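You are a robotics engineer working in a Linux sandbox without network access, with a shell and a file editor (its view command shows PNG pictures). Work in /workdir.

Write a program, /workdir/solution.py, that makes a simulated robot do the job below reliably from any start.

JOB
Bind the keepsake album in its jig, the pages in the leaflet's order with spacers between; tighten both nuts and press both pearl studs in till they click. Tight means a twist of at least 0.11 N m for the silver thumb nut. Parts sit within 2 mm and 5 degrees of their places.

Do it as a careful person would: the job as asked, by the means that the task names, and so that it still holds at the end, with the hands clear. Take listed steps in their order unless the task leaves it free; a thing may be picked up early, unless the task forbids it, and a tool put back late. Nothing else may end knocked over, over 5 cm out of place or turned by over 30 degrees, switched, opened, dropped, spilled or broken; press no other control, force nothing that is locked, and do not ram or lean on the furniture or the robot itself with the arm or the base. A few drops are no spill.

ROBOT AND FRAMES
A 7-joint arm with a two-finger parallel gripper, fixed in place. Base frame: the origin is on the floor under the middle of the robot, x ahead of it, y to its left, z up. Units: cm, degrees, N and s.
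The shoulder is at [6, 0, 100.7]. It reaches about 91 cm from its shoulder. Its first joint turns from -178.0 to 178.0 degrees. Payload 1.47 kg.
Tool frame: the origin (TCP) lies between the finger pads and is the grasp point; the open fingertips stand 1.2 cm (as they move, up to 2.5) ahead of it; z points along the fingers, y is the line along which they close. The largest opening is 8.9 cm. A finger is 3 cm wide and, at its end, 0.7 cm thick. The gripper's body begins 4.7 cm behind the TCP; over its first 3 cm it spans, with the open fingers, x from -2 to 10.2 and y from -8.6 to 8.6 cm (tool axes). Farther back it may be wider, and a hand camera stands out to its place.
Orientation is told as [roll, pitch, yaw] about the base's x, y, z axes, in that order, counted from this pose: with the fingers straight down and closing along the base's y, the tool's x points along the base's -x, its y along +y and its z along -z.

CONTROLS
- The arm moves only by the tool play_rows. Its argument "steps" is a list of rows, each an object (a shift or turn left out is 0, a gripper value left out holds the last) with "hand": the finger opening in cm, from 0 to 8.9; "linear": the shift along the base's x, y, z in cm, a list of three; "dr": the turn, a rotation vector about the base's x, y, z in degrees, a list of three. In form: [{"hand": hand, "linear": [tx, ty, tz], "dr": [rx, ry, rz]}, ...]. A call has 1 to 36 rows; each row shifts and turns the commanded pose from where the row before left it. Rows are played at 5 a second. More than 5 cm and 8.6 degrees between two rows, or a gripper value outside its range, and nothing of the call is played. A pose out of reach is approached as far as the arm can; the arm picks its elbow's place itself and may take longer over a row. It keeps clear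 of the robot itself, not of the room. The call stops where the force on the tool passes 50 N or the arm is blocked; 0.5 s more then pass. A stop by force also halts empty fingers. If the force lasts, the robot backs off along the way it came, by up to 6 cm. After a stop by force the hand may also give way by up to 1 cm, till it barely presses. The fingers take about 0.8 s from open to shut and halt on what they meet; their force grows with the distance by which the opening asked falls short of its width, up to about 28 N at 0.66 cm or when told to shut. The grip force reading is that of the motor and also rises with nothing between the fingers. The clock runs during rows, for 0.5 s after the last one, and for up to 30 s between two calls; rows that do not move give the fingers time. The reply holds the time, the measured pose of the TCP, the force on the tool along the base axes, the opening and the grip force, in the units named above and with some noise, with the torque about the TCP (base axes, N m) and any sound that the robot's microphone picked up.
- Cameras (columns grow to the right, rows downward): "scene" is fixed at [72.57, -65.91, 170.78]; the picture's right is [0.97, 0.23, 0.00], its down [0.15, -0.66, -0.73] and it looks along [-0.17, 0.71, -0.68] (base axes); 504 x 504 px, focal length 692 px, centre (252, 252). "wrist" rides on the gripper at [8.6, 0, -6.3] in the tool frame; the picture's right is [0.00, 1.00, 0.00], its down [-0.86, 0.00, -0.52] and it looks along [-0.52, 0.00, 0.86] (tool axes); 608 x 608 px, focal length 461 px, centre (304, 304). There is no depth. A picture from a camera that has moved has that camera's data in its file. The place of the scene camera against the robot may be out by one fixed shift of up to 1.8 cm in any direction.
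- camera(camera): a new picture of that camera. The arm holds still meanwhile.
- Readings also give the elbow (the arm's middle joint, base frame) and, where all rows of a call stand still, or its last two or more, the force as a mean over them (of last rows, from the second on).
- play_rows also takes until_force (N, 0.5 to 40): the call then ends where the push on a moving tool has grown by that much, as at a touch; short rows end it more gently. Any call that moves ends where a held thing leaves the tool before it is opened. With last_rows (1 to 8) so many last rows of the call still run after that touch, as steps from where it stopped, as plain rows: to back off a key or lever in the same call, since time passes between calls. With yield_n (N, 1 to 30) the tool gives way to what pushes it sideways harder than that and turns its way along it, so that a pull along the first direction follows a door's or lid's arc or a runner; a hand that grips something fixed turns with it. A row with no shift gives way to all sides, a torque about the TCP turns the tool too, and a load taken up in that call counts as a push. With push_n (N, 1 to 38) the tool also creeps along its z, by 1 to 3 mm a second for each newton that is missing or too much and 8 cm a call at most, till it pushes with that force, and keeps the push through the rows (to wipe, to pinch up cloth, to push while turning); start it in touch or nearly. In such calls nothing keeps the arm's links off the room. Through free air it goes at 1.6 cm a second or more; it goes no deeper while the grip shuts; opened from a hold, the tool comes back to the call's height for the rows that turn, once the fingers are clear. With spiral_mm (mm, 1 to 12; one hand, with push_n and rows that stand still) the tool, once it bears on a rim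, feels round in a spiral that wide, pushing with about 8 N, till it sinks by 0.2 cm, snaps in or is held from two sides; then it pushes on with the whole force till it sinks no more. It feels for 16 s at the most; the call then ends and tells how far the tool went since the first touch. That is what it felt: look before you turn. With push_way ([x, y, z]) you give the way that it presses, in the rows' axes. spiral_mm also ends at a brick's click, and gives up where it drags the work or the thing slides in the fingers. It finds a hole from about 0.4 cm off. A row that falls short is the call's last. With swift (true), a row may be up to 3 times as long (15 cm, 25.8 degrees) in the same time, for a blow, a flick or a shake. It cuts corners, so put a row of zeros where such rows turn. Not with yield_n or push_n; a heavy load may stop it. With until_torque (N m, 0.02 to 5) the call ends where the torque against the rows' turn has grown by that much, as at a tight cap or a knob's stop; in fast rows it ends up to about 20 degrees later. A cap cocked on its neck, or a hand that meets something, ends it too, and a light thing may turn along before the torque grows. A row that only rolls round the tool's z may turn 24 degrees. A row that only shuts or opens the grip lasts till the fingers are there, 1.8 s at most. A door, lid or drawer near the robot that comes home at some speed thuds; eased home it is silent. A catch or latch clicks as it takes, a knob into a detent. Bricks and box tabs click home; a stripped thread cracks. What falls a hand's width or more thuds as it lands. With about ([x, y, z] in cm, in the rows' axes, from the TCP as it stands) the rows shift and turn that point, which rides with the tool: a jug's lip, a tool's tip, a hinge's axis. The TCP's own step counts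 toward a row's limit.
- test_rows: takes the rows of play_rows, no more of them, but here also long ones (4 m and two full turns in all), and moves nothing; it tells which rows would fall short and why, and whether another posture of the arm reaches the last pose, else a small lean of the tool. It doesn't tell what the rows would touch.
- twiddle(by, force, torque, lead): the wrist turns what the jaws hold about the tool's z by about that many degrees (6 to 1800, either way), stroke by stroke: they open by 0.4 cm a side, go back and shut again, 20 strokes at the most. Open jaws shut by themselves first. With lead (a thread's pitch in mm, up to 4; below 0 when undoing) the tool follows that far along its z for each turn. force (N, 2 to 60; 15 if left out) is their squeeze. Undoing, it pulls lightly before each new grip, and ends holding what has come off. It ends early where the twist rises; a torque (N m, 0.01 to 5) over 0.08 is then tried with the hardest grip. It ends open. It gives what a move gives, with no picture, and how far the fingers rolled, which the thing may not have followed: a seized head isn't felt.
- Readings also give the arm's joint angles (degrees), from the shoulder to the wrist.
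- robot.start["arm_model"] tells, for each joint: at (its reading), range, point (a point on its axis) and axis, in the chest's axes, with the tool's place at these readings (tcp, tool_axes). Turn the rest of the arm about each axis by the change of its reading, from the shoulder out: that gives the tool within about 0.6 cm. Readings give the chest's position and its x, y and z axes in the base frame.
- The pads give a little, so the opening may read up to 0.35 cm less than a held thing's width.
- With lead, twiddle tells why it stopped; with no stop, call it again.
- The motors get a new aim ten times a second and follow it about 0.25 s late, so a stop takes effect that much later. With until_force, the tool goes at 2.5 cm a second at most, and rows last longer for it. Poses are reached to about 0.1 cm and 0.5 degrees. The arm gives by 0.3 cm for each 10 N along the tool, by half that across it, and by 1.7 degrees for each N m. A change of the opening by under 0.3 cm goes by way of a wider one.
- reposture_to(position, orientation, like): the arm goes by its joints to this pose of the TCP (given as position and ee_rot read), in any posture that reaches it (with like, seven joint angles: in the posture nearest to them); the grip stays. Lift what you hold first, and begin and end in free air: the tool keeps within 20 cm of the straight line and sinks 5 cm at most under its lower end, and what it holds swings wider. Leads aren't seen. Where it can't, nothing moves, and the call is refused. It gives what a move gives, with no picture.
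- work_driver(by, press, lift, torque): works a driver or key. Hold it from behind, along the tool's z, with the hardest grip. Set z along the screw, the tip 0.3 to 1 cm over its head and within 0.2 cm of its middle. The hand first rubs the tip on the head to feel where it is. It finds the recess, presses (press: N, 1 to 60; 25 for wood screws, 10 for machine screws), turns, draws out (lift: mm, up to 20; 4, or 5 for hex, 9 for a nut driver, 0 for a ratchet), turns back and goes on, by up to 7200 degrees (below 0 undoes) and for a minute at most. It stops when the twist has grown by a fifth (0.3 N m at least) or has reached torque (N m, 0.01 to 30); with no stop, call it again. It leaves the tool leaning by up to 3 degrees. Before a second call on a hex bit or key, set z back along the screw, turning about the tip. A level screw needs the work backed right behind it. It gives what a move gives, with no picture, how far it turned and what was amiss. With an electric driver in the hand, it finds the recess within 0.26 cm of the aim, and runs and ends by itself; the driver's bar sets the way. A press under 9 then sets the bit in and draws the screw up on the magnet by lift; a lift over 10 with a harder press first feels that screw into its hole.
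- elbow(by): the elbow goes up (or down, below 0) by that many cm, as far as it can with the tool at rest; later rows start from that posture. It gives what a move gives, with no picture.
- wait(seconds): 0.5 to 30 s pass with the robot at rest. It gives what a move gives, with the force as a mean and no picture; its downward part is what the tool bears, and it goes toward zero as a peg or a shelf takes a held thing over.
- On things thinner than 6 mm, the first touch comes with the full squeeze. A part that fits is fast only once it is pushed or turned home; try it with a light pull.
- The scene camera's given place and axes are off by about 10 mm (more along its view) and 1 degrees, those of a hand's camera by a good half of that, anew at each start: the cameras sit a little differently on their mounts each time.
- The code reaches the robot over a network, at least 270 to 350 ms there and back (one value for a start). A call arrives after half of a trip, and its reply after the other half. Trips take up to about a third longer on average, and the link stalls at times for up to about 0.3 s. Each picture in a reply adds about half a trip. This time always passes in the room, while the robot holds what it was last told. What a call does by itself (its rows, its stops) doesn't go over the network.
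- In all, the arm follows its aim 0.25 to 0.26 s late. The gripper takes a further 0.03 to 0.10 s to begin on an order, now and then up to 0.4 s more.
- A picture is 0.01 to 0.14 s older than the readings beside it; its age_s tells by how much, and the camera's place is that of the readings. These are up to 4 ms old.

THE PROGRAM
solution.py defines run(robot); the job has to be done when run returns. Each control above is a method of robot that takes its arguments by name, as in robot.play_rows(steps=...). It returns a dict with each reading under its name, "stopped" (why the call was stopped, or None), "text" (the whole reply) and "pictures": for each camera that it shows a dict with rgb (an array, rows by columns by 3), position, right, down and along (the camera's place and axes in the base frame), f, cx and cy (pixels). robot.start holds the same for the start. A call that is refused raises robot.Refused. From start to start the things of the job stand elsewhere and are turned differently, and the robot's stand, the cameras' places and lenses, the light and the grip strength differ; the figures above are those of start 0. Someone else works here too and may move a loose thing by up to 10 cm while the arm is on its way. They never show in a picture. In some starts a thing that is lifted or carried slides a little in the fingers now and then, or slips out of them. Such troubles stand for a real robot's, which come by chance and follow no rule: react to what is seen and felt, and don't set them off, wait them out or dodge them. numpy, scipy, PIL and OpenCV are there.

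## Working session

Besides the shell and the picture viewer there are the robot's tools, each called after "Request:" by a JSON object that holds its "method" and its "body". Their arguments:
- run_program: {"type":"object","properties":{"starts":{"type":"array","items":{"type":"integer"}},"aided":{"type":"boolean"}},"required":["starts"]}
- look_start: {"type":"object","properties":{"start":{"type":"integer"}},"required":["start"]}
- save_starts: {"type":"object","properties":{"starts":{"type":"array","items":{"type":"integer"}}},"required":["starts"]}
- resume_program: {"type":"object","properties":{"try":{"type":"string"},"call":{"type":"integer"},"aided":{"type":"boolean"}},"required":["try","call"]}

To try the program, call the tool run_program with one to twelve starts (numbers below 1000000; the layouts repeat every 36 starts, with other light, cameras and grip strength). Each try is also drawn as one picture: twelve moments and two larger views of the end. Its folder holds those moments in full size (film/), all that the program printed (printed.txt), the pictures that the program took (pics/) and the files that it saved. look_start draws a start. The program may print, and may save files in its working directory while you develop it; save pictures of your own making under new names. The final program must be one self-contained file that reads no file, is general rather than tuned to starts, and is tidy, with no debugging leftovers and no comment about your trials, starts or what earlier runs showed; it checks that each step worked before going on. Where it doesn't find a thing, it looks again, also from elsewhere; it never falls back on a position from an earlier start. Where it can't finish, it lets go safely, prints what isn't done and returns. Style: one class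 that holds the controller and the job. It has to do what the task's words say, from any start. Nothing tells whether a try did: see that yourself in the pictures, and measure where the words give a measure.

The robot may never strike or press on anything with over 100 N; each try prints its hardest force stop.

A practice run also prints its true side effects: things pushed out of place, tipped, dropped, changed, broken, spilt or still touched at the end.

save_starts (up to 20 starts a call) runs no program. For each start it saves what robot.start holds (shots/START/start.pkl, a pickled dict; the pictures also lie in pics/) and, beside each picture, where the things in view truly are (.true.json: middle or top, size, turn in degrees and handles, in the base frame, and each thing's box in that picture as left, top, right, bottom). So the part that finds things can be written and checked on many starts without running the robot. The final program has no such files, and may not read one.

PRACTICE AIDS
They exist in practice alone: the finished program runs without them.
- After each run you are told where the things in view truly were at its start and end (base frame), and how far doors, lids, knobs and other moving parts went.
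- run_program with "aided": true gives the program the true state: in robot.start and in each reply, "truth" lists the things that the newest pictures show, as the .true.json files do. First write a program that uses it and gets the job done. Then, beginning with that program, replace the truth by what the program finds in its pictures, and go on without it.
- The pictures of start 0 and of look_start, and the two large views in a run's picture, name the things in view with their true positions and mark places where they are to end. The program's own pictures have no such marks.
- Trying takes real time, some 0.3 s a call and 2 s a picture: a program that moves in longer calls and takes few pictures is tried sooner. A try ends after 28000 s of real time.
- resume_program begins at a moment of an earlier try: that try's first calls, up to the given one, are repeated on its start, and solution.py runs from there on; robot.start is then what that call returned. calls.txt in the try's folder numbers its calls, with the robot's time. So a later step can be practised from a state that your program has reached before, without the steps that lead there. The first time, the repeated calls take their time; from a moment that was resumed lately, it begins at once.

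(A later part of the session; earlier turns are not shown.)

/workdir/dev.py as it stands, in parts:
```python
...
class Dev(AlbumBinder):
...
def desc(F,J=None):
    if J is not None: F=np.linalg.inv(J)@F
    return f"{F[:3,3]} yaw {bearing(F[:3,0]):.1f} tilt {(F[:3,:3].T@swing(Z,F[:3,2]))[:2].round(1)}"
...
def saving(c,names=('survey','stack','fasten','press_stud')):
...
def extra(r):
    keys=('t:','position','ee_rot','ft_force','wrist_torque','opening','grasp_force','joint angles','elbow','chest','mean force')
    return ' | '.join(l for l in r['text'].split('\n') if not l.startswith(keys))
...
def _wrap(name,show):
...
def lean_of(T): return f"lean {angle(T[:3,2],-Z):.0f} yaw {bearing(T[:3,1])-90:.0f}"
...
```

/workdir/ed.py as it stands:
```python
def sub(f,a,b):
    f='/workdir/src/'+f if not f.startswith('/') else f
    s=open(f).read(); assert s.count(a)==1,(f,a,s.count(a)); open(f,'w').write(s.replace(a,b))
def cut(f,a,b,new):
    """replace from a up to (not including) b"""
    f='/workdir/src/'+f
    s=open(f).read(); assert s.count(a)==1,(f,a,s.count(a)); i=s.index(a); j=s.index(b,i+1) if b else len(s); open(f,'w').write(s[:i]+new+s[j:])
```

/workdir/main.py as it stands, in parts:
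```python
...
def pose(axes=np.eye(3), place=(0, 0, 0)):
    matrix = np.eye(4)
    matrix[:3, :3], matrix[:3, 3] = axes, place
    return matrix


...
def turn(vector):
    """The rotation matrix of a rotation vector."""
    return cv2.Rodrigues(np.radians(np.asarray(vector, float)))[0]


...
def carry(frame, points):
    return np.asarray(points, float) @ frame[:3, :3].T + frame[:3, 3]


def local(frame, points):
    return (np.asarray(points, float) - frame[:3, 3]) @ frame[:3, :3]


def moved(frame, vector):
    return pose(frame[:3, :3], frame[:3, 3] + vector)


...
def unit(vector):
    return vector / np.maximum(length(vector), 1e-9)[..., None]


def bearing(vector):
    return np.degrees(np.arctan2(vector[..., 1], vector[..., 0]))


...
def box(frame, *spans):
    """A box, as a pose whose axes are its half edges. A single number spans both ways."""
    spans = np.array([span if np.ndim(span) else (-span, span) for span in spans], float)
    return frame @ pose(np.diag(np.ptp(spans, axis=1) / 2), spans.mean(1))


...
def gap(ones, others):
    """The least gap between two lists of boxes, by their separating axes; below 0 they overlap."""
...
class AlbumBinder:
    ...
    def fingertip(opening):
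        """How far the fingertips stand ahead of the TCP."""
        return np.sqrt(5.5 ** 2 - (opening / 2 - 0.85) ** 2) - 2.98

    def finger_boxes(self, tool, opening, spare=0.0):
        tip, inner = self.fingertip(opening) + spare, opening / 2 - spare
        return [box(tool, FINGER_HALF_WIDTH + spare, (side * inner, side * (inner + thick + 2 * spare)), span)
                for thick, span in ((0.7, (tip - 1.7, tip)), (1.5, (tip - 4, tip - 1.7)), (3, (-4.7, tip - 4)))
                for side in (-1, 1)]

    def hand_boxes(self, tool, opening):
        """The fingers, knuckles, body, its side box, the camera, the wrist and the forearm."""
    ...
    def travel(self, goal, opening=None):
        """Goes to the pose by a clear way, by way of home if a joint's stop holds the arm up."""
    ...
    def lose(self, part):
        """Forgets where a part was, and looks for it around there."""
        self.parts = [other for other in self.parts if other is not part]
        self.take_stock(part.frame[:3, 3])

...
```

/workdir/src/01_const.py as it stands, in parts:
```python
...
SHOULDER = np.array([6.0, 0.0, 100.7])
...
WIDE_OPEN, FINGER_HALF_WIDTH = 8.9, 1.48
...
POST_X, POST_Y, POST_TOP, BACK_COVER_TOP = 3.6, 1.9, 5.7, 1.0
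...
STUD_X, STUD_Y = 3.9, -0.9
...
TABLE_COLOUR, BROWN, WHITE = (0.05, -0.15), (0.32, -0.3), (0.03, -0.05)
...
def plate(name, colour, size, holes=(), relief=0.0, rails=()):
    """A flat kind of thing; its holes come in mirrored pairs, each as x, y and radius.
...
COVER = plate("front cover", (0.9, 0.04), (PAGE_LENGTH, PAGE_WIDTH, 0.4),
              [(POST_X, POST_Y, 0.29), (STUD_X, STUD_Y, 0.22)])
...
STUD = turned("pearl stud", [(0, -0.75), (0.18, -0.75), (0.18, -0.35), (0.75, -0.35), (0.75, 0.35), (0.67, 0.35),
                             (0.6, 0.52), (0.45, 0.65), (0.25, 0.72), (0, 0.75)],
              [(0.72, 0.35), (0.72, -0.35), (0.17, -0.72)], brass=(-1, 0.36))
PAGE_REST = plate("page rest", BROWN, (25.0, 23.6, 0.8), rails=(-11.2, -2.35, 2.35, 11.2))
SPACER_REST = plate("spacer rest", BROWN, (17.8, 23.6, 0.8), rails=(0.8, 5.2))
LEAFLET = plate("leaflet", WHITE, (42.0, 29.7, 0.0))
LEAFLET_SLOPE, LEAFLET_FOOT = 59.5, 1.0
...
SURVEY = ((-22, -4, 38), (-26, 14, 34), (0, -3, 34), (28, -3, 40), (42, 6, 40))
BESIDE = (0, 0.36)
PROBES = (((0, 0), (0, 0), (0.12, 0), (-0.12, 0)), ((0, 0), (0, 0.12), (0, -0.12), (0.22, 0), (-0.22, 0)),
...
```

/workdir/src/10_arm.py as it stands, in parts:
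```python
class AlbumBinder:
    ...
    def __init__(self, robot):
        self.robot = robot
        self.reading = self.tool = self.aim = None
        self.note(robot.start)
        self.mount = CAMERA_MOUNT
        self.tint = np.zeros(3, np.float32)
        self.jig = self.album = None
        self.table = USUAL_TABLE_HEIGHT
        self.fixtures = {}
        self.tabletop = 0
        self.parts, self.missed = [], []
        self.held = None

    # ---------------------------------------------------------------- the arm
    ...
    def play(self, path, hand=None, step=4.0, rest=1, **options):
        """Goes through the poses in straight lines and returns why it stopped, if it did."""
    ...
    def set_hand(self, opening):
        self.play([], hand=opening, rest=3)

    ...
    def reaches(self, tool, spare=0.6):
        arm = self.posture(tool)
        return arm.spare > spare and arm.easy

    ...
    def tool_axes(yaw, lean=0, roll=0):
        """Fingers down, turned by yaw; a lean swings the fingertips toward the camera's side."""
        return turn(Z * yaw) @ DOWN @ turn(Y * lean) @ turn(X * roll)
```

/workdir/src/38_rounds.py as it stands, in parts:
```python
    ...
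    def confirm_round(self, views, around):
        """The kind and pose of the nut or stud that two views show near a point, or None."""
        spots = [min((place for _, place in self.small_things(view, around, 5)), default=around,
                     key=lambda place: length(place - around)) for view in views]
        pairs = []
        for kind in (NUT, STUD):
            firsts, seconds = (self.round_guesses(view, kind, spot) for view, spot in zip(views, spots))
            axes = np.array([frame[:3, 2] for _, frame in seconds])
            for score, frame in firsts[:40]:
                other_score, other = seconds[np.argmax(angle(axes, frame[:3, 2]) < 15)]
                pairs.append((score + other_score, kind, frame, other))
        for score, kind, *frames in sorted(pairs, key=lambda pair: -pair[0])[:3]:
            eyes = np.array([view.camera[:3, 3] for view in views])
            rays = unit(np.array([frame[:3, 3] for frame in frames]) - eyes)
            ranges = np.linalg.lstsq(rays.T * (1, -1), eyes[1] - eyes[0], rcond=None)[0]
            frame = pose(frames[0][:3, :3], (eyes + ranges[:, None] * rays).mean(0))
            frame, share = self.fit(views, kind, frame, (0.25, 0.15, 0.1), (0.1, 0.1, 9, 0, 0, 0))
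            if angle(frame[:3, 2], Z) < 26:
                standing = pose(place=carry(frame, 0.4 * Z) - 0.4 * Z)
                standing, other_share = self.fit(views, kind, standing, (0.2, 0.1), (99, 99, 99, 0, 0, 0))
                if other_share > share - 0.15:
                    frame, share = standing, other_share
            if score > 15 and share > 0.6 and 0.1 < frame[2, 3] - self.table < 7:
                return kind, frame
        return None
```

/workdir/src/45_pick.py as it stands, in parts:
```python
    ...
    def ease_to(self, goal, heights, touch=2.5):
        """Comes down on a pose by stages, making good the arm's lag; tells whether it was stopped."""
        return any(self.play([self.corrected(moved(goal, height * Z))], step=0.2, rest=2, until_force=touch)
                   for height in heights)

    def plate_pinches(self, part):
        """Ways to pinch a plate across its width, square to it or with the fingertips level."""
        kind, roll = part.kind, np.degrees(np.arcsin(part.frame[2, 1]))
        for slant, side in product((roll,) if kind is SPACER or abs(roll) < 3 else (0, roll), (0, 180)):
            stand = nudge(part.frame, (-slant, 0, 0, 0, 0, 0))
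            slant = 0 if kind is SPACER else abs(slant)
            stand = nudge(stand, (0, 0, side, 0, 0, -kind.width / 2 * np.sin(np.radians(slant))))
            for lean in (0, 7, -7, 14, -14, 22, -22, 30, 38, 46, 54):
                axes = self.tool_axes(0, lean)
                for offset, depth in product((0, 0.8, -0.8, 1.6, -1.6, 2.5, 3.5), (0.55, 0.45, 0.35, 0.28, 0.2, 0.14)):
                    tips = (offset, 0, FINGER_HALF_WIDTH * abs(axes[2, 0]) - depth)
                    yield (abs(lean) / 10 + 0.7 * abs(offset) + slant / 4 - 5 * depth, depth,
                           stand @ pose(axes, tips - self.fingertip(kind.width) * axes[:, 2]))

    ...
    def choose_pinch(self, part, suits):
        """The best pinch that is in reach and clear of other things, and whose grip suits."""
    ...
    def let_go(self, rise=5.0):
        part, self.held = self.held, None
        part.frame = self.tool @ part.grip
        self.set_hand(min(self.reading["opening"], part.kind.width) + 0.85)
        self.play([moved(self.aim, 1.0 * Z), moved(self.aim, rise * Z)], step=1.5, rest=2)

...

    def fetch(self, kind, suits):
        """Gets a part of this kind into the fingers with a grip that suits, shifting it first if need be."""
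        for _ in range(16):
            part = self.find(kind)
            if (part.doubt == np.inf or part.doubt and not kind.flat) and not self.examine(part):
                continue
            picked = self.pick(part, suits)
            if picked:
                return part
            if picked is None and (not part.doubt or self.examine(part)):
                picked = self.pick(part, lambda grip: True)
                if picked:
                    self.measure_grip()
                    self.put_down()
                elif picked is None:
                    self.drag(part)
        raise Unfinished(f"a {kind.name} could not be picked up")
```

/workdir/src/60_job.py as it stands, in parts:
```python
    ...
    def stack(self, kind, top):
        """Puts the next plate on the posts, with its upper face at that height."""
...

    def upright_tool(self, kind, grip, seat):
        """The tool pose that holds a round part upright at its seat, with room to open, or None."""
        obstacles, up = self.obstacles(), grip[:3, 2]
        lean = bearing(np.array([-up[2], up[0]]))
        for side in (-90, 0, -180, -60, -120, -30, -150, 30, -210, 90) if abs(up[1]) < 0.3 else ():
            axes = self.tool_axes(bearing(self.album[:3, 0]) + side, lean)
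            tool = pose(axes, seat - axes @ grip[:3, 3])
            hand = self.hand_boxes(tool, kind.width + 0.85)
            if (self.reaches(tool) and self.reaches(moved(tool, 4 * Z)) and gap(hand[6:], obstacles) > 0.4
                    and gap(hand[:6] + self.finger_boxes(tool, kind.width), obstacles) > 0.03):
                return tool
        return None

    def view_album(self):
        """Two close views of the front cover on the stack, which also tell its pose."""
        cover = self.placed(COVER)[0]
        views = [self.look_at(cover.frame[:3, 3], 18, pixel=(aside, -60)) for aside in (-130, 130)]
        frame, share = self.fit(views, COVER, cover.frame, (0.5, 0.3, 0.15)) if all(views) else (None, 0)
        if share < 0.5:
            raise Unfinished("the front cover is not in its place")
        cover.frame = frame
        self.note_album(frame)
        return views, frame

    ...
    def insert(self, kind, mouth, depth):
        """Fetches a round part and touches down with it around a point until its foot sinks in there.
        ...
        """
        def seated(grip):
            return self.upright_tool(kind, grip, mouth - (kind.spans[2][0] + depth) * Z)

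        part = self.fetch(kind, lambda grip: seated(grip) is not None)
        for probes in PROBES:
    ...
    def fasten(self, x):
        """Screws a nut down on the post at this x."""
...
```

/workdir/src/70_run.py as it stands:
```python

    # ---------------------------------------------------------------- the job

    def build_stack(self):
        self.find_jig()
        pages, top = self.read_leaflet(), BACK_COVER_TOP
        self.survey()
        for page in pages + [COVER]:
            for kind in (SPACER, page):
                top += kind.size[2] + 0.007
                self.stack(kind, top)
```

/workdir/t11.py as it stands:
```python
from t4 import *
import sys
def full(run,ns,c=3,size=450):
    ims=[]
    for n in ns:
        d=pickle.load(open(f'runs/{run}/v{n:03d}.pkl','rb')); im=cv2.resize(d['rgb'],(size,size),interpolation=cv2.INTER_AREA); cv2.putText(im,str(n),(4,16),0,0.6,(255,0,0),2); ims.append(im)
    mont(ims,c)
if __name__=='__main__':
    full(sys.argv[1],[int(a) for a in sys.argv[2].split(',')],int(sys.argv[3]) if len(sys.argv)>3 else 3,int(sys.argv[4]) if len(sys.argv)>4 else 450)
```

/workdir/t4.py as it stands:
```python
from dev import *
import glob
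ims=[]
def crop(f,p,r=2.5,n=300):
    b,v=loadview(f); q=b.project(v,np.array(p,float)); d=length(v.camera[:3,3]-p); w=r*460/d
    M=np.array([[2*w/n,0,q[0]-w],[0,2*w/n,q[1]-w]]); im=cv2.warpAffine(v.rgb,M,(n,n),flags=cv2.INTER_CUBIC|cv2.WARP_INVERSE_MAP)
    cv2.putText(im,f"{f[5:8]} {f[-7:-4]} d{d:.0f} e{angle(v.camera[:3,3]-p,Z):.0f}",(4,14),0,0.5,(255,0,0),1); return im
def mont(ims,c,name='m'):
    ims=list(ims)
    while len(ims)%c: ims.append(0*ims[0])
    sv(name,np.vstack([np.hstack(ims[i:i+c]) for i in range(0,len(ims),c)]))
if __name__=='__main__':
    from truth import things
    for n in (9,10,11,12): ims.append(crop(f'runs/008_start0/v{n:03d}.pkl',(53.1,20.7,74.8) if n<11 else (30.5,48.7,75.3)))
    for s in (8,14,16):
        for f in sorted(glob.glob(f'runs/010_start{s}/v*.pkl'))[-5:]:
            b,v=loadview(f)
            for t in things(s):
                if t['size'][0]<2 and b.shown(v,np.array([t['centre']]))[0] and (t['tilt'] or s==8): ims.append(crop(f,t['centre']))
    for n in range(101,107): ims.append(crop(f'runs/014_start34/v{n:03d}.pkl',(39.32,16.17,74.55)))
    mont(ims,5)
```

View /workdir/v/m.png

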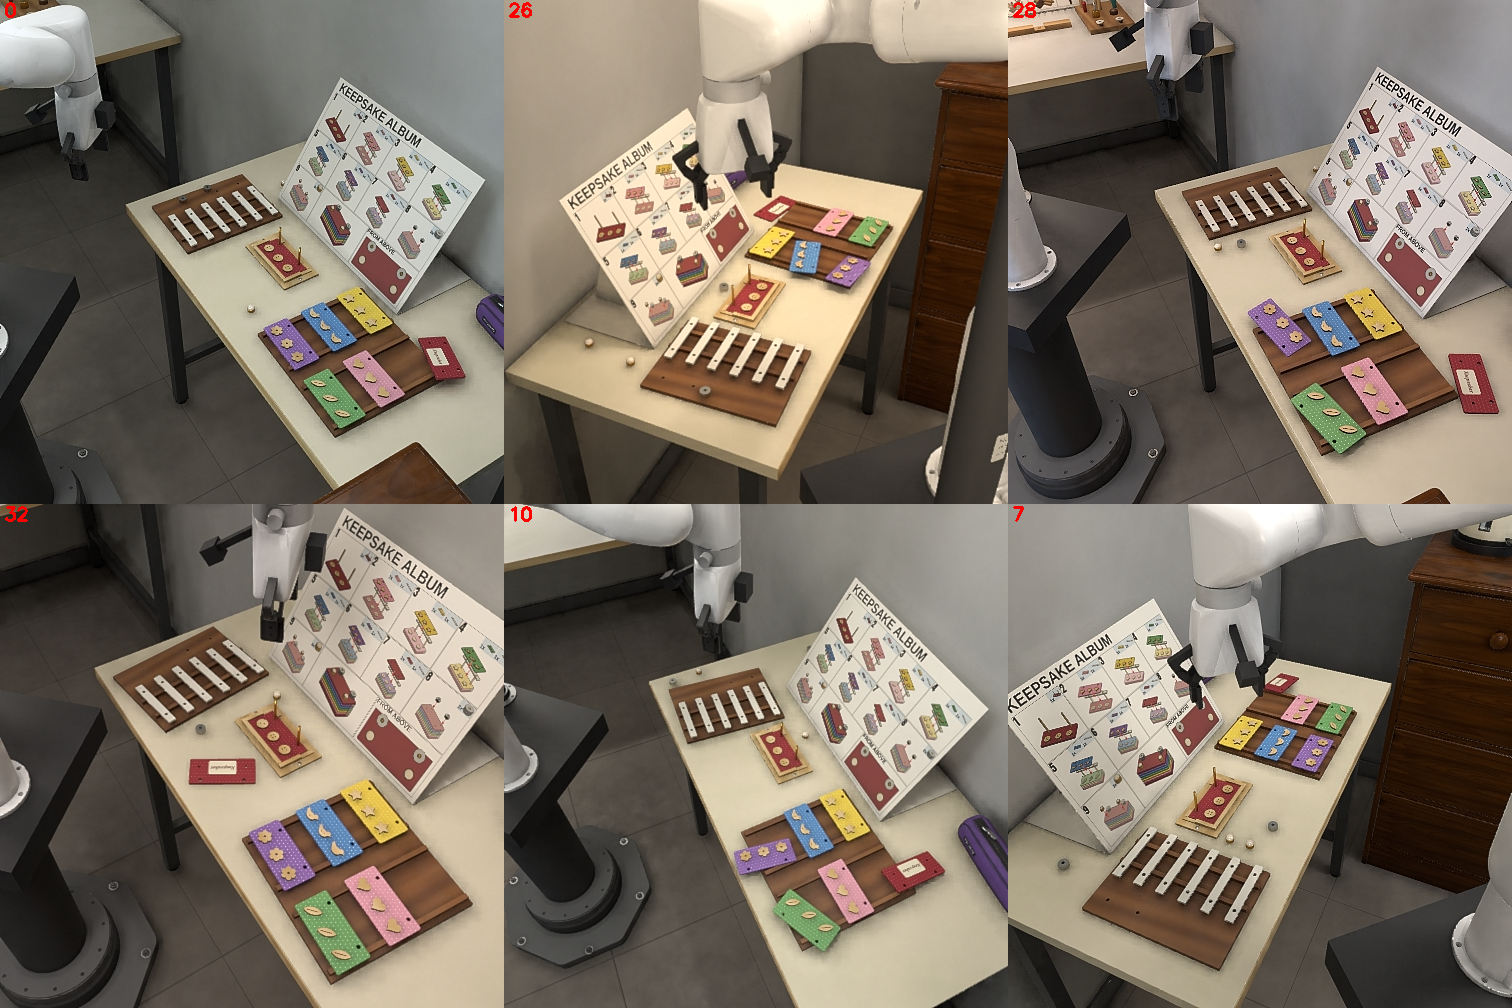

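```bash
cd /workdir && python3 - <<'E'
from ed import *
sub('01_const.py','''LEAFLET = plate(''','''RAIL = plate("rail", BROWN, (8.0, 2.0, 0.8))
LEAFLET = plate(''')
sub('10_arm.py','''        self.held = None
''','''        self.held = self.rest_slid = None
''')
sub('45_pick.py','''-22, 30, 38, 46, 54):''','''-22, 30, 38, 46, 53, 58):''')
sub('45_pick.py','''                    self.drag(part)
''','''                    self.bring_near(part)
''')
sub('45_pick.py','''    def fetch(self, kind, suits):''','''    # ---------------------------------------------------------------- things that no pinch can take

    def slide_rest(self, way):
        """Slides the emptied page rest over the table by one of its rails; tells whether it did."""
        solids = self.fixtures[PAGE_REST.name]
        for rail in solids[2:4]:
            frame = pose(turn(Z * bearing(rail[:3, 1])), carry(rail, (0, -0.25, 1)))
            pinch = self.choose_pinch(Record(kind=RAIL, frame=frame), lambda grip: True)
            if pinch and self.travel(moved(pinch.tool, 3 * Z), pinch.opening) and not self.ease_to(pinch.tool, (1, 0)):
                self.set_hand(0)
                start, gripped = self.tool, self.reading["opening"] > 0.3
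                self.play([moved(self.aim, way * gripped)], step=0.5, rest=2, until_force=10)
                way = (self.tool - start)[:3, 3] * (1, 1, 0)
                self.fixtures[PAGE_REST.name] = [moved(solid, way) for solid in solids]
                self.set_hand(pinch.opening)
                self.play([moved(self.aim, 4 * Z)], step=1.5)
                return gripped
        return False

    def hook(self, part):
        """Draws a plate's nearer end toward the robot, with the shut fingertips behind its far edge."""
        obstacles = self.obstacles(part)
        near = np.sign(((SHOULDER - part.frame[:3, 3]) * (1, 1, 0)) @ part.frame[:3, :3])
        for x, depth, lean in product((4, 3, 1.5, 0), (0.26, 0.18), (30, 38, 46, 54)):
            edge = carry(part.frame, (near[0] * x, -near[1] * part.kind.width / 2, -depth))
            out = unit((edge - SHOULDER) * (1, 1, 0))
            axes = self.tool_axes(bearing(-out), lean)
            tool = pose(axes, edge + 0.55 * out - axes @ (-FINGER_HALF_WIDTH, 0, self.fingertip(0)))
            hand = self.hand_boxes(tool, 0) + self.hand_boxes(moved(tool, -HOOK_PULL * out), 0)
            if self.reaches(tool, 0.2) and gap(hand, obstacles) > 0.03 and self.travel(moved(tool, 2.5 * Z), 0):
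                self.ease_to(tool, (1.0, 0))
                self.play([moved(self.aim, -HOOK_PULL * out)], step=0.4, until_force=6)
                self.play([moved(self.tool, 0.4 * out + Z), moved(self.tool, 4 * Z)], step=1.5)
                return True
        return False

    def bring_near(self, part):
        """Makes room before a plate that lies out of reach at the page rest, or draws it nearer."""
        rest, shifted = self.fixtures.get(PAGE_REST.name), False
        if part.kind is COVER and rest and self.rest_slid is None and gap([box(part.frame, *COVER.spans)], rest) < 5:
            others = [solid for solid in self.obstacles(part)[1:] if not any(solid is own for own in rest)]
            ways = [self.jig[:3, :2] @ way for way in ((0, -7), (-3, -6), (3, -6), (0, -4), (-4, 0))]
            for way in ways:
                if gap([moved(rest[0], way), moved(rest[0], way / 2)], others) > min(0.5, gap(rest[:1], others) - 0.1):
                    shifted = self.slide_rest(way)
                    self.rest_slid = (self.fixtures[PAGE_REST.name][0] - rest[0])[:3, 3]
                    break
        if not (shifted or part.kind.flat and self.hook(part)):
            self.missed.append((part.kind, part.frame[:3, 3]))
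        self.lose(part)

    def fetch(self, kind, suits):''')
sub('01_const.py','''BESIDE = (0, 0.36)''','''HOOK_PULL = 3.5
BESIDE = (0, 0.36)''')
# standing parts rest on a known ground
sub('38_rounds.py','''                    frame, share = standing, other_share
''','''                    foot = standing[2, 3] + kind.spans[2][0] - self.table
                    error = min(foot, foot - SPACER_REST.size[2], key=abs)
                    frame = moved(standing, -error * (abs(error) < 0.25) * rays.sum(0) / rays[:, 2].sum())
                    share = other_share
''')
cut('60_job.py','''    def upright_tool(''','''    def view_album(''','''    def upright_tool(self, kind, grip, seat, spare):
        """The tool pose that holds a round part upright at its seat, with room to open, or None."""
        obstacles, up = self.obstacles(), grip[:3, 2]
        lean = bearing(np.array([-up[2], up[0]]))
        for side in (-90, 0, -180, -60, -120, -30, -150, 30, -210, 90) if abs(up[1]) < 0.3 and -30 < lean < 65 else ():
            axes = self.tool_axes(bearing(self.album[:3, 0]) + side, lean)
            tool = pose(axes, seat - axes @ grip[:3, 3])
            hand = self.hand_boxes(tool, kind.width + 0.85)
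            if (self.reaches(tool) and self.reaches(moved(tool, 4 * Z)) and gap(hand[6:], obstacles) > 0.4
                    and gap(hand[:6] + self.finger_boxes(tool, kind.width), obstacles) > spare):
                return tool
        return None

''')
sub('60_job.py','''        def seated(grip):
            return self.upright_tool(kind, grip, mouth - (kind.spans[2][0] + depth) * Z)

        part = self.fetch(kind, lambda grip: seated(grip) is not None)''','''        def seated(grip, spare=-0.1):
            return self.upright_tool(kind, grip, mouth - (kind.spans[2][0] + depth) * Z, spare)

        part = self.fetch(kind, lambda grip: seated(grip, 0.22) is not None)''')
sub('70_run.py','''                self.stack(kind, top)
''','''                self.stack(kind, top)
        if self.rest_slid is not None:
            self.slide_rest(-self.rest_slid)
''')
E
cat >> dev.py <<'E'
_wrap('slide_rest',lambda s,r,w:f"{r} {w@s.jig[:3,:3]} now {local(s.jig,s.fixtures['page rest'][0][:3,3])}")
_wrap('hook',lambda s,r,p:f"{r} {desc(p.frame,s.jig)} {lean_of(s.tool)}")
E
cat > solution.py <<'E'
import sys; sys.path.insert(0,'/workdir')
from dev import *
def run(robot):
    c=Dev(robot); c.verbose=False; saving(c,())
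    c.build_stack()
    c.fasten(-POST_X); c.fasten(POST_X); J=c.jig
    for x in (-STUD_X,STUD_X):
        views,C=c.view_album()
        part=c.insert(STUD,carry(C,(x,STUD_Y,0)),0.3)
        if not part: continue
        c.let_go(3)
        tool=pose(c.tool_axes(bearing(c.album[:3,0])-90),carry(C,(x,STUD_Y-0.3,1.1+c.fingertip(0))))
        c.travel(moved(tool,1.5*Z),0); c.ease_to(tool,(0.8,0.4,-0.6),3); print('touch',c.tool[2,3]-tool[2,3])
        for f in (6,12,20,28,36):
            c.play([],rest=6,push_n=f); r=c.reading; print(f,local(tool,c.tool[:3,3]),r['ft_force'],extra(r)[-200:])
        c.play([moved(c.tool,3*Z)],step=1); part.done=True
    c.view_album(); print([(t['name'][:9],t['centre'],t['tilt']) for t in c.truth if 'stud' in t['name'] or 'cover' in t['name']])
E
./build.sh; python3 -c "import dev"
```

```text
(no output)
```

Request:
{"method": "run_program", "body": {"starts": [0,1], "aided": true}}

```text
start 0: the program crashed; ended at 1630 s after 552 calls; force stops 0; side effects: none; picture: runs/033_start0/film.png
truly, at the start (base frame, cm): spacer strip middle [33.7, 38.4, 75.8], turned -45.0 degrees; pink page middle [77.6, 9.2, 75.9], turned -46.0 degrees; spacer strip middle [36.6, 41.2, 75.8], turned -45.0 degrees; yellow page middle [74.1, 24.7, 75.9], turned -46.0 degrees; spacer strip middle [39.4, 44.0, 75.8], turned -45.0 degrees; green page middle [71.6, 3.5, 75.9], turned -46.0 degrees; spacer strip middle [42.3, 46.8, 75.8], turned -45.0 degrees; blue page middle [68.2, 19.0, 75.9], turned -46.0 degrees; spacer strip middle [45.1, 49.7, 75.8], turned -45.0 degrees; purple page middle [62.3, 13.3, 75.9], turned -46.0 degrees; spacer strip middle [48.0, 52.5, 75.8], turned -45.0 degrees; front cover middle [88.8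, 16.9, 75.3], turned -71.0 degrees; silver thumb nut middle [30.5, 48.7, 75.3], turned 90.0 degrees; pearl stud middle [53.1, 20.7, 74.8], turned -13.0 degrees; silver thumb nut middle [34.7, 54.0, 75.3], turned 35.0 degrees; spacer rest middle [38.7, 47.6, 74.8], turned -45.0 degrees
truly, at the end (base frame, cm): pink page middle [55.8, 35.8, 75.7], turned -45.0 degrees; yellow page middle [55.8, 35.8, 76.3], turned -45.0 degrees; green page middle [55.8, 35.8, 76.9], turned -45.0 degrees; blue page middle [55.8, 35.8, 77.6], turned -45.0 degrees; purple page middle [55.8, 35.8, 78.2], turned -45.0 degrees; front cover middle [55.8, 35.8, 78.7], turned -45.0 degrees; silver thumb nut middle [54.6, 39.6, 79.4], turned -30.0 degrees; pearl stud middle [52.4, 38.0, 79.4], turned -44.0 degrees; silver thumb nut middle [59.7, 34.6, 79.4], turned -82.0 degrees; pearl stud middle [57.9, 32.4, 79.4], turned 30.0 degrees; back cover middle [55.8, 35.8, 77.2], turned -45.0 degrees; spacer rest middle [38.7, 47.6, 74.8], turned -45.0 degrees; album leaflet middle [72.4, 47.7, 87.3], turned -45.0 degrees; page rest middle [72.8, 14.1, 74.8], turned -46.0 degrees
v84 view_album: [-0.08  0.14  4.93] yaw -0.3 tilt [-3.4 -0.2]
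1433 v86 examine: True pearl stud [-21.14  14.61   0.75] yaw 45.0 tilt [ 0. -0.]
1433 v86 pick: None pearl stud [-21.14  14.61   0.75] yaw 45.0 tilt [ 0. -0.]
1473 v87 grip_at: True pearl stud [-21.14  14.61   0.75] yaw 45.0 tilt [ 0. -0.] lean 10 yaw 15 d0.24 o1.45 [-1.13 -0.08  2.23] pitch -9.6 roll 0.2
1473 v88 measure_grip: False [-1.13 -0.08  2.23] pitch -9.6 roll 0.2 (array([1., 1.]), np.float64(0.0))
1490 v88 put_down: [-1.25 -9.19  7.79] lean 10 yaw -75
1505 v90 examine: True pearl stud [ 0.03 -9.9   0.75] yaw 45.0 tilt [ 0. -0.]
1570 v91 grip_at: True pearl stud [ 0.03 -9.9   0.75] yaw 45.0 tilt [ 0. -0.] lean 0 yaw -165 d0.12 o1.43 [0.02 0.07 2.41] pitch -0.3 roll 0.2
1573 v92 measure_grip: True [ 0.04 -0.02  2.38] pitch 0.5 roll 0.0 (array([0.83, 1.  , 1.  , 1.  ]), np.float64(0.0))
1584 v92 ease_to: stopped at [-0.01  0.   -0.01] F [-0.9, -0.1, 0.3] stopped in row 5: the force on the tool 
1594.0 HEARD {'heard': 'snap'} []
1594 v94 ease_to: stopped at [-0.03  0.05 -0.36] F [0.7, 0.4, -0.1] stopped in row 6: the force on the tool 
1594 v94 insert: True pearl stud mouth [ 3.82 -0.78  5.  ] foot [ 3.81 -0.76  4.64]
1606 v94 ease_to: stopped at [ 0.05 -0.    0.05] F [0.3, 0.4, 0.8] stopped in row 4: the force on the tool 
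touch 0.05317733518616308
6 [ 0.13  0.07 -0.02] [-0.9, -0.9, 5.4] joints allow a turn about the tool's z of: [210.0, -190.0]
12 [ 0.16  0.07 -0.  ] [-2.5, -1.5, 12.3] joints allow a turn about the tool's z of: [210.0, -190.0]
20 [0.17 0.08 0.01] [-5.9, -4.1, 19.7] joints allow a turn about the tool's z of: [210.0, -190.0]
28 [0.25 0.07 0.01] [-11.3, -6.2, 29.8] joints allow a turn about the tool's z of: [210.0, -190.0]
36 [0.27 0.08 0.02] [-13.5, -8.3, 36.2] joints allow a turn about the tool's z of: [210.0, -190.0]
Traceback (most recent call last):
  File "solution.py", line 17, in run
    c.view_album(); print([(t['name'][:9],t['centre'],t['tilt']) for t in c.truth if 'stud' in t['name'] or 'cover' in t['name']])
    ~~~~~~~~~~~~^^
  File "/workdir/dev.py", line 68, in f
    r=base(s,*a,**k)
  File "/workdir/main.py", line 1305, in view_album
    raise Unfinished("the front cover is not in its place")
main.Unfinished: the front cover is not in its place

start 1: the program crashed; ended at 931 s after 378 calls; force stops 0; side effects: none; picture: runs/033_start1/film.png
truly, at the start (base frame, cm): spacer strip middle [35.2, 29.8, 75.8], turned -42.0 degrees; pink page middle [74.7, 1.4, 75.9], turned -45.0 degrees; spacer strip middle [37.9, 32.7, 75.8], turned -42.0 degrees; yellow page middle [70.8, 16.7, 75.9], turned -45.0 degrees; spacer strip middle [40.6, 35.7, 75.8], turned -42.0 degrees; green page middle [69.0, -4.5, 75.9], turned -45.0 degrees; spacer strip middle [43.3, 38.6, 75.8], turned -42.0 degrees; blue page middle [65.1, 10.9, 75.9], turned -45.0 degrees; spacer strip middle [46.0, 41.5, 75.8], turned -42.0 degrees; purple page middle [59.3, 5.1, 75.9], turned -45.0 degrees; spacer strip middle [48.7, 44.5, 75.8], turned -42.0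 degrees; front cover middle [86.8, 6.4, 75.6], turned 76.0 degrees; silver thumb nut middle [45.6, 24.6, 74.5], turned -88.0 degrees; pearl stud middle [51.1, 17.5, 74.8], turned 71.0 degrees; silver thumb nut middle [57.2, 16.0, 74.5], turned -13.0 degrees; back cover middle [55.9, 28.7, 77.2], turned -45.0 degrees
truly, at the end (base frame, cm): purple page middle [55.9, 28.7, 78.2], turned -45.0 degrees; spacer strip middle [57.2, 30.0, 78.3], turned -45.0 degrees; front cover middle [78.3, 4.2, 74.2], turned 121.0 degrees; silver thumb nut middle [45.6, 24.6, 74.5], turned -88.0 degrees; page rest middle [60.8, 0.8, 74.8], turned -47.0 degrees; pencil case middle [102.5, 16.0, 77.0], turned -51.0 degrees; album leaflet middle [72.1, 40.7, 87.3], turned -45.0 degrees
 cover [33.19 -1.43  0.37] yaw 166.4 tilt [0.2 0.1]
864 v75 hook: False [33.19 -1.43  0.37] yaw 166.4 tilt [0.2 0.1] lean 31 yaw -135
871 v76 lose: front cover was [33.19 -1.43  0.37] now [[33.2, -1.4, 0.4]]
871 v76 pick: None front cover [33.18 -1.44  0.39] yaw 166.4 tilt [ 0.1 -0. ]
881 v77 examine: True front cover [33.2  -1.42  0.4 ] yaw 166.4 tilt [0.3 0.2]
881 v77 pick: None front cover [33.2  -1.42  0.4 ] yaw 166.4 tilt [0.3 0.2]
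881 v77 hook: False [33.2  -1.42  0.4 ] yaw 166.4 tilt [0.3 0.2] lean 31 yaw -135
888 v78 lose: front cover was [33.2  -1.42  0.4 ] now [[33.2, -1.4, 0.4]]
888 v78 pick: None front cover [33.19 -1.42  0.42] yaw 166.4 tilt [-0.4  0.3]
897 v79 examine: True front cover [33.19 -1.43  0.39] yaw 166.4 tilt [0.2 0.1]
897 v79 pick: None front cover [33.19 -1.43  0.39] yaw 166.4 tilt [0.2 0.1]
897 v79 hook: False [33.19 -1.43  0.39] yaw 166.4 tilt [0.2 0.1] lean 31 yaw -135
904 v80 lose: front cover was [33.19 -1.43  0.39] now [[33.2, -1.4, 0.4]]
904 v80 pick: None front cover [33.18 -1.43  0.41] yaw 166.4 tilt [-0.   0.8]
911 v81 examine: True front cover [33.18 -1.43  0.4 ] yaw 166.4 tilt [0.2 0.1]
911 v81 pick: None front cover [33.18 -1.43  0.4 ] yaw 166.4 tilt [0.2 0.1]
911 v81 hook: False [33.18 -1.43  0.4 ] yaw 166.4 tilt [0.2 0.1] lean 31 yaw -135
918 v82 lose: front cover was [33.18 -1.43  0.4 ] now [[33.2, -1.4, 0.5]]
918 v82 pick: None front cover [33.19 -1.43  0.46] yaw 166.4 tilt [0.2 0.5]
924 v83 examine: True front cover [33.19 -1.43  0.38] yaw 166.4 tilt [0.4 0. ]
924 v83 pick: None front cover [33.19 -1.43  0.38] yaw 166.4 tilt [0.4 0. ]
924 v83 hook: False [33.19 -1.43  0.38] yaw 166.4 tilt [0.4 0. ] lean 31 yaw -135
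931 v84 lose: front cover was [33.19 -1.43  0.38] now [[33.2, -1.4, 0.4]]
Traceback (most recent call last):
  File "solution.py", line 5, in run
    c.build_stack()
    ~~~~~~~~~~~~~^^
  File "/workdir/main.py", line 1395, in build_stack
    self.stack(kind, top)
    ~~~~~~~~~~^^^^^^^^^^^
  File "/workdir/main.py", line 1267, in stack
    part = self.fetch(kind, lambda grip: self.release_height(seat(), grip, kind) is not None)
  File "/workdir/main.py", line 1196, in fetch
    raise Unfinished(f"a {kind.name} could not be picked up")
main.Unfinished: a front cover could not be picked up
```

```bash
cd /workdir; for r in 033_start0 033_start1; do echo == $r; grep -n -i -E "cover|slide|hook|HEARD|stud|view_album|insert|tighten" runs/$r/printed.txt | cut -c1-190 | head -62; done
```

```text
== 033_start0
3:86 v14 survey: spacer[-17.4  -1.7   2. ] spacer[-17.4  -5.7   1.9] spacer[-17.4   6.3   2.1] spacer[-17.4   2.3   2.1] spacer[-17.5  -9.7   1.9] spacer[-17.5 -13.7   2.1] nut[-28.   -1.9  
37:587 v47 pick: None front cover [36.66 10.11  1.21] yaw -26.3 tilt [ -0.5 -10.9]
38:594 v48 examine: True front cover [36.66 10.07  1.51] yaw -26.3 tilt [ -1.2 -11.4]
39:594 v48 pick: None front cover [36.66 10.07  1.51] yaw -26.3 tilt [ -1.2 -11.4]
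40:613 v48 slide_rest: True [ 0. -7.  0.] now [ 27.43 -10.13   0.4 ]
41:618 v49 lose: front cover was [36.66 10.07  1.51] now [[37.0, 4.8, 1.3]]
42:618 v49 pick: None front cover [37.02  4.84  1.32] yaw -50.1 tilt [  1.1 -10.3]
43:627 v50 examine: True front cover [36.99  4.83  1.35] yaw -50.1 tilt [ -0.1 -10.4]
44:627 v50 pick: None front cover [36.99  4.83  1.35] yaw -50.1 tilt [ -0.1 -10.4]
45:642 v50 hook: True [36.99  4.83  1.35] yaw -50.1 tilt [ -0.1 -10.4] lean 30 yaw -174
46:646 v51 lose: front cover was [36.99  4.83  1.35] now [[36.7, 4.8, 1.2]]
47:646 v51 pick: None front cover [36.69  4.77  1.23] yaw -55.2 tilt [ 0.  -9.7]
48:651 v52 examine: True front cover [36.68  4.74  1.32] yaw -55.2 tilt [ -0.1 -10.2]
49:651 v52 pick: None front cover [36.68  4.74  1.32] yaw -55.2 tilt [ -0.1 -10.2]
50:667 v52 hook: True [36.68  4.74  1.32] yaw -55.2 tilt [ -0.1 -10.2] lean 30 yaw -174
51:671 v53 lose: front cover was [36.68  4.74  1.32] now [[36.3, 4.5, 1.3]]
52:671 v53 pick: None front cover [36.29  4.51  1.26] yaw -64.1 tilt [ 0.2 -9.7]
53:676 v54 examine: True front cover [36.25  4.5   1.34] yaw -64.1 tilt [  0.1 -10.3]
54:676 v54 pick: None front cover [36.25  4.5   1.34] yaw -64.1 tilt [  0.1 -10.3]
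55:692 v54 hook: True [36.25  4.5   1.34] yaw -64.1 tilt [  0.1 -10.3] lean 30 yaw -174
56:696 v55 lose: front cover was [36.25  4.5   1.34] now [[36.1, 4.5, 1.3]]
57:715 v56 grip_at: True front cover [36.1   4.51  1.34] yaw -75.0 tilt [ -0.1 -10. ] lean 36 yaw -120 d0.55 o5.2 [-0.34  0.    2.6 ] pitch 46.0 roll 0.0
59:748 v58 on_posts: front cover [-0.    0.06  0.07] yaw 0.0 tilt [-0.8 -0.3] [0.96 1.   1.   1.   0.96]
60:769 v58 slide_rest: True [-0.    6.99  0.  ] now [27.37 -3.26  0.4 ]
61:781 v60 view_album: [-0.08  0.14  4.98] yaw -0.4 tilt [-0.  -0.2]
67:840 v66 insert: True thumb nut mouth [-3.64  2.05  5.83] foot [-3.67  2.03  5.43]
71:1016 v66 tighten: True [-3.52  1.93 12.  ] joints allow a turn about the tool's z of: [190.0, -200.0]
72:1031 v68 view_album: [-0.05  0.12  4.98] yaw -1.0 tilt [-3.1 -0.5]
78:1089 v74 insert: True thumb nut mouth [3.63 1.97 5.77] foot [3.64 1.99 5.39]
82:1257 v74 tighten: True [ 3.69  2.05 11.83] joints allow a turn about the tool's z of: [110.0, -280.0]
83:1273 v76 view_album: [-0.07  0.12  4.96] yaw -0.3 tilt [-3.5  0.1]
84:1287 v78 examine: True pearl stud [  8.77 -12.5    0.75] yaw 45.0 tilt [-0. -0.]
85:1361 v79 grip_at: True pearl stud [  8.77 -12.5    0.75] yaw 45.0 tilt [-0. -0.] lean 0 yaw -105 d0.12 o1.49 [ 0.04 -0.02  2.38] pitch -0.1 roll -0.0
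88:1386.3 HEARD {'heard': 'snap'} []
90:1386 v82 insert: True pearl stud mouth [-3.98 -0.76  5.02] foot [-4.   -0.72  4.65]
98:1426 v84 view_album: [-0.08  0.14  4.93] yaw -0.3 tilt [-3.4 -0.2]
99:1433 v86 examine: True pearl stud [-21.14  14.61   0.75] yaw 45.0 tilt [ 0. -0.]
100:1433 v86 pick: None pearl stud [-21.14  14.61   0.75] yaw 45.0 tilt [ 0. -0.]
101:1473 v87 grip_at: True pearl stud [-21.14  14.61   0.75] yaw 45.0 tilt [ 0. -0.] lean 10 yaw 15 d0.24 o1.45 [-1.13 -0.08  2.23] pitch -9.6 roll 0.2
104:1505 v90 examine: True pearl stud [ 0.03 -9.9   0.75] yaw 45.0 tilt [ 0. -0.]
105:1570 v91 grip_at: True pearl stud [ 0.03 -9.9   0.75] yaw 45.0 tilt [ 0. -0.] lean 0 yaw -165 d0.12 o1.43 [0.02 0.07 2.41] pitch -0.3 roll 0.2
108:1594.0 HEARD {'heard': 'snap'} []
110:1594 v94 insert: True pearl stud mouth [ 3.82 -0.78  5.  ] foot [ 3.81 -0.76  4.64]
124:    c.view_album(); print([(t['name'][:9],t['centre'],t['tilt']) for t in c.truth if 'stud' in t['name'] or 'cover' in t['name']])
128:  File "/workdir/main.py", line 1305, in view_album
129:    raise Unfinished("the front cover is not in its place")
130:main.Unfinished: the front cover is not in its place
== 033_start1
3:85 v14 survey: spacer[-16.    2.2   1.9] spacer[-15.9  -1.8   2. ] spacer[-16.2   6.2   2. ] spacer[-15.7  -5.8   1.9] spacer[-15.5  -9.8   2. ] spacer[-15.3 -13.8   2. ] nut[ -4.4 -10.1  
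44:635 v52 pick: None front cover [37.81  6.27  1.62] yaw 121.2 tilt [32.9 -0.3]
45:641 v53 examine: True front cover [37.83  6.27  1.68] yaw 121.7 tilt [31.8 -0.2]
46:641 v53 pick: None front cover [37.83  6.27  1.68] yaw 121.7 tilt [31.8 -0.2]
47:662 v53 slide_rest: True [-0. -7.  0.] now [ 25.9  -12.91   0.4 ]
48:666 v54 lose: front cover was [37.83  6.27  1.68] now [[38.5, 4.8, 0.4]]
49:666 v54 pick: None front cover [38.51  4.83  0.45] yaw 134.8 tilt [0.2 0.3]
50:671 v55 examine: True front cover [38.51  4.8   0.41] yaw 134.8 tilt [ 0.2 -0.1]
51:671 v55 pick: None front cover [38.51  4.8   0.41] yaw 134.8 tilt [ 0.2 -0.1]
52:686 v55 hook: True [38.51  4.8   0.41] yaw 134.8 tilt [ 0.2 -0.1] lean 38 yaw -179
53:690 v56 lose: front cover was [38.51  4.8   0.41] now [[37.0, 3.7, 0.4]]
54:690 v56 pick: None front cover [36.99  3.72  0.36] yaw 128.5 tilt [-0.2  0.4]
55:695 v57 examine: True front cover [37.03  3.73  0.39] yaw 128.4 tilt [-0.   0.1]
56:695 v57 pick: None front cover [37.03  3.73  0.39] yaw 128.4 tilt [-0.   0.1]
57:710 v57 hook: True [37.03  3.73  0.39] yaw 128.4 tilt [-0.   0.1] lean 30 yaw -180
58:715 v58 lose: front cover was [37.03  3.73  0.39] now [[36.4, 3.2, 0.4]]
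59:715 v58 pick: None front cover [36.42  3.19  0.41] yaw 133.3 tilt [-0.5  0.5]
60:720 v59 examine: True front cover [36.45  3.2   0.39] yaw 133.4 tilt [0.1 0. ]
61:720 v59 pick: None front cover [36.45  3.2   0.39] yaw 133.4 tilt [0.1 0. ]
62:736 v59 hook: True [36.45  3.2   0.39] yaw 133.4 tilt [0.1 0. ] lean 30 yaw -179
63:741 v60 lose: front cover was [36.45  3.2   0.39] now [[34.3, 0.9, 0.3]]
64:741 v60 pick: None front cover [34.34  0.95  0.35] yaw 136.6 tilt [-1.2  0.5]
65:746 v61 examine: True front cover [34.33  0.91  0.38] yaw 136.5 tilt [0.1 0.2]
66:746 v61 pick: None front cover [34.33  0.91  0.38] yaw 136.5 tilt [0.1 0.2]
67:762 v61 hook: True [34.33  0.91  0.38] yaw 136.5 tilt [0.1 0.2] lean 30 yaw -176
68:767 v62 lose: front cover was [34.33  0.91  0.38] now [[33.2, -1.4, 0.4]]
69:767 v62 pick: None front cover [33.19 -1.4   0.37] yaw 166.4 tilt [-1.4 -0. ]
70:776 v63 examine: True front cover [33.2  -1.42  0.38] yaw 166.4 tilt [0.2 0.1]
71:776 v63 pick: None front cover [33.2  -1.42  0.38] yaw 166.4 tilt [0.2 0.1]
72:776 v63 hook: False [33.2  -1.42  0.38] yaw 166.4 tilt [0.2 0.1] lean 31 yaw -135
73:783 v64 lose: front cover was [33.2  -1.42  0.38] now [[33.2, -1.4, 0.4]]
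74:783 v64 pick: None front cover [33.17 -1.43  0.39] yaw 166.4 tilt [-0.2  0. ]
75:790 v65 examine: True front cover [33.19 -1.41  0.38] yaw 166.4 tilt [0.  0.1]
76:790 v65 pick: None front cover [33.19 -1.41  0.38] yaw 166.4 tilt [0.  0.1]
77:790 v65 hook: False [33.19 -1.41  0.38] yaw 166.4 tilt [0.  0.1] lean 31 yaw -135
78:797 v66 lose: front cover was [33.19 -1.41  0.38] now [[33.2, -1.4, 0.4]]
79:797 v66 pick: None front cover [33.17 -1.43  0.39] yaw 166.4 tilt [-0.1  0.1]
80:805 v67 examine: True front cover [33.17 -1.44  0.4 ] yaw 166.4 tilt [0. 0.]
81:805 v67 pick: None front cover [33.17 -1.44  0.4 ] yaw 166.4 tilt [0. 0.]
82:805 v67 hook: False [33.17 -1.44  0.4 ] yaw 166.4 tilt [0. 0.] lean 31 yaw -135
83:812 v68 lose: front cover was [33.17 -1.44  0.4 ] now [[33.2, -1.5, 0.4]]
84:812 v68 pick: None front cover [33.2  -1.45  0.4 ] yaw 166.4 tilt [-0.1  0.3]
85:820 v69 examine: True front cover [33.19 -1.42  0.4 ] yaw 166.4 tilt [0.4 0.1]
86:820 v69 pick: None front cover [33.19 -1.42  0.4 ] yaw 166.4 tilt [0.4 0.1]
87:820 v69 hook: False [33.19 -1.42  0.4 ] yaw 166.4 tilt [0.4 0.1] lean 31 yaw -135
88:826 v70 lose: front cover was [33.19 -1.42  0.4 ] now [[33.2, -1.4, 0.4]]
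89:826 v70 pick: None front cover [33.18 -1.41  0.38] yaw 166.4 tilt [0.  0.2]
90:834 v71 examine: True front cover [33.21 -1.42  0.38] yaw 166.4 tilt [-0.   0.1]
91:834 v71 pick: None front cover [33.21 -1.42  0.38] yaw 166.4 tilt [-0.   0.1]
92:834 v71 hook: False [33.21 -1.42  0.38] yaw 166.4 tilt [-0.   0.1] lean 31 yaw -135
93:841 v72 lose: front cover was [33.21 -1.42  0.38] now [[33.2, -1.4, 0.4]]
94:841 v72 pick: None front cover [33.2  -1.42  0.4 ] yaw 166.4 tilt [0.3 0.6]
95:849 v73 examine: True front cover [33.17 -1.41  0.37] yaw 166.4 tilt [0.2 0. ]
96:849 v73 pick: None front cover [33.17 -1.41  0.37] yaw 166.4 tilt [0.2 0. ]
97:849 v73 hook: False [33.17 -1.41  0.37] yaw 166.4 tilt [0.2 0. ] lean 31 yaw -135
98:856 v74 lose: front cover was [33.17 -1.41  0.37] now [[33.2, -1.5, 0.4]]
99:856 v74 pick: None front cover [33.2  -1.45  0.42] yaw 166.4 tilt [0.  0.2]
100:864 v75 examine: True front cover [33.19 -1.43  0.37] yaw 166.4 tilt [0.2 0.1]
101:864 v75 pick: None front cover [33.19 -1.43  0.37] yaw 166.4 tilt [0.2 0.1]
102:864 v75 hook: False [33.19 -1.43  0.37] yaw 166.4 tilt [0.2 0.1] lean 31 yaw -135
103:871 v76 lose: front cover was [33.19 -1.43  0.37] now [[33.2, -1.4, 0.4]]
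104:871 v76 pick: None front cover [33.18 -1.44  0.39] yaw 166.4 tilt [ 0.1 -0. ]
```

```bash
cd /workdir && for r in 033_start0 033_start1 032_start1 032_start26; do ls -l --time-style=full-iso runs/$r | awk '{print $7,$9}' | sort | sed -n '2p;12p;30p;60p;$p'; echo; done; ls -l --time-style=full-iso runs/033_start0/pics | awk '{print $7,$9}' | sed -n '2p;20p;60p;120p;$p'; nproc; uptime; sed -n 84,125p runs/033_start0/printed.txt | cut -c1-200
```

```text
00:00:00.000000000 calls.txt
02:41:19.716186100 v008.pkl
02:45:12.563474642 v026.pkl
02:52:35.338083670 v056.pkl
03:17:55.286068895 film

00:00:00.000000000 calls.txt
02:41:18.958090246 v008.pkl
02:44:55.904088376 v026.pkl
02:52:42.386083602 v056.pkl
02:58:22.382080297 film

00:00:00.000000000 calls.txt
02:34:23.882772923 v008.pkl
02:35:18.198093753 film

00:00:00.000000000 calls.txt
02:34:21.078094308 v008.pkl
02:35:23.818093698 film

00:00:00.000000000 000_scene.json
00:00:00.000000000 029_wrist.json
00:00:00.000000000 166_wrist.json
00:00:00.000000000 377_wrist.json
00:00:00.000000000 612_wrist.png
2
 03:19:23 up  8:40,  0 users,  load average: 0.42, 0.29, 0.25
1287 v78 examine: True pearl stud [  8.77 -12.5    0.75] yaw 45.0 tilt [-0. -0.]
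1361 v79 grip_at: True pearl stud [  8.77 -12.5    0.75] yaw 45.0 tilt [-0. -0.] lean 0 yaw -105 d0.12 o1.49 [ 0.04 -0.02  2.38] pitch -0.1 roll -0.0
1364 v80 measure_grip: True [ 0.05 -0.02  2.37] pitch 0.4 roll -0.0 (array([0.86, 1.  , 1.  , 1.  ]), np.float64(0.0))
1376 v80 ease_to: stopped at [-0.01 -0.01 -0.03] F [-1.2, -0.6, 0.7] stopped in row 4: the force on the tool 
1386.3 HEARD {'heard': 'snap'} []
1386 v82 ease_to: stopped at [-0.02  0.04 -0.37] F [0.5, 0.1, 0.4] stopped in row 7: the force on the tool 
1386 v82 insert: True pearl stud mouth [-3.98 -0.76  5.02] foot [-4.   -0.72  4.65]
1398 v82 ease_to: stopped at [ 0.   -0.03  0.  ] F [0.4, 1.0, 0.9] stopped in row 5: the force on the tool 
touch 0.0007069421382794872
6 [ 0.11  0.01 -0.01] [-0.2, 0.1, 5.4] joints allow a turn about the tool's z of: [210.0, -200.0]
12 [0.14 0.01 0.01] [-2.3, -1.6, 10.6] joints allow a turn about the tool's z of: [210.0, -200.0]
20 [0.15 0.   0.02] [-6.0, -5.1, 20.8] joints allow a turn about the tool's z of: [210.0, -200.0]
28 [0.24 0.01 0.04] [-8.7, -7.1, 27.5] joints allow a turn about the tool's z of: [210.0, -200.0]
36 [ 0.27 -0.    0.05] [-10.1, -11.3, 35.8] joints allow a turn about the tool's z of: [210.0, -200.0]
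1426 v84 view_album: [-0.08  0.14  4.93] yaw -0.3 tilt [-3.4 -0.2]
1433 v86 examine: True pearl stud [-21.14  14.61   0.75] yaw 45.0 tilt [ 0. -0.]
1433 v86 pick: None pearl stud [-21.14  14.61   0.75] yaw 45.0 tilt [ 0. -0.]
1473 v87 grip_at: True pearl stud [-21.14  14.61   0.75] yaw 45.0 tilt [ 0. -0.] lean 10 yaw 15 d0.24 o1.45 [-1.13 -0.08  2.23] pitch -9.6 roll 0.2
1473 v88 measure_grip: False [-1.13 -0.08  2.23] pitch -9.6 roll 0.2 (array([1., 1.]), np.float64(0.0))
1490 v88 put_down: [-1.25 -9.19  7.79] lean 10 yaw -75
1505 v90 examine: True pearl stud [ 0.03 -9.9   0.75] yaw 45.0 tilt [ 0. -0.]
1570 v91 grip_at: True pearl stud [ 0.03 -9.9   0.75] yaw 45.0 tilt [ 0. -0.] lean 0 yaw -165 d0.12 o1.43 [0.02 0.07 2.41] pitch -0.3 roll 0.2
1573 v92 measure_grip: True [ 0.04 -0.02  2.38] pitch 0.5 roll 0.0 (array([0.83, 1.  , 1.  , 1.  ]), np.float64(0.0))
1584 v92 ease_to: stopped at [-0.01  0.   -0.01] F [-0.9, -0.1, 0.3] stopped in row 5: the force on the tool 
1594.0 HEARD {'heard': 'snap'} []
1594 v94 ease_to: stopped at [-0.03  0.05 -0.36] F [0.7, 0.4, -0.1] stopped in row 6: the force on the tool 
1594 v94 insert: True pearl stud mouth [ 3.82 -0.78  5.  ] foot [ 3.81 -0.76  4.64]
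1606 v94 ease_to: stopped at [ 0.05 -0.    0.05] F [0.3, 0.4, 0.8] stopped in row 4: the force on the tool 
touch 0.05317733518616308
6 [ 0.13  0.07 -0.02] [-0.9, -0.9, 5.4] joints allow a turn about the tool's z of: [210.0, -190.0]
12 [ 0.16  0.07 -0.  ] [-2.5, -1.5, 12.3] joints allow a turn about the tool's z of: [210.0, -190.0]
20 [0.17 0.08 0.01] [-5.9, -4.1, 19.7] joints allow a turn about the tool's z of: [210.0, -190.0]
28 [0.25 0.07 0.01] [-11.3, -6.2, 29.8] joints allow a turn about the tool's z of: [210.0, -190.0]
36 [0.27 0.08 0.02] [-13.5, -8.3, 36.2] joints allow a turn about the tool's z of: [210.0, -190.0]
Traceback (most recent call last):
  File "solution.py", line 17, in run
    c.view_album(); print([(t['name'][:9],t['centre'],t['tilt']) for t in c.truth if 'stud' in t['name'] or 'cover' in t['name']])
    ~~~~~~~~~~~~^^
```

```bash
cd /workdir && python3 t11.py 033_start0 81,82,84,88,95,96 3 500
```

```text
(no output)
```

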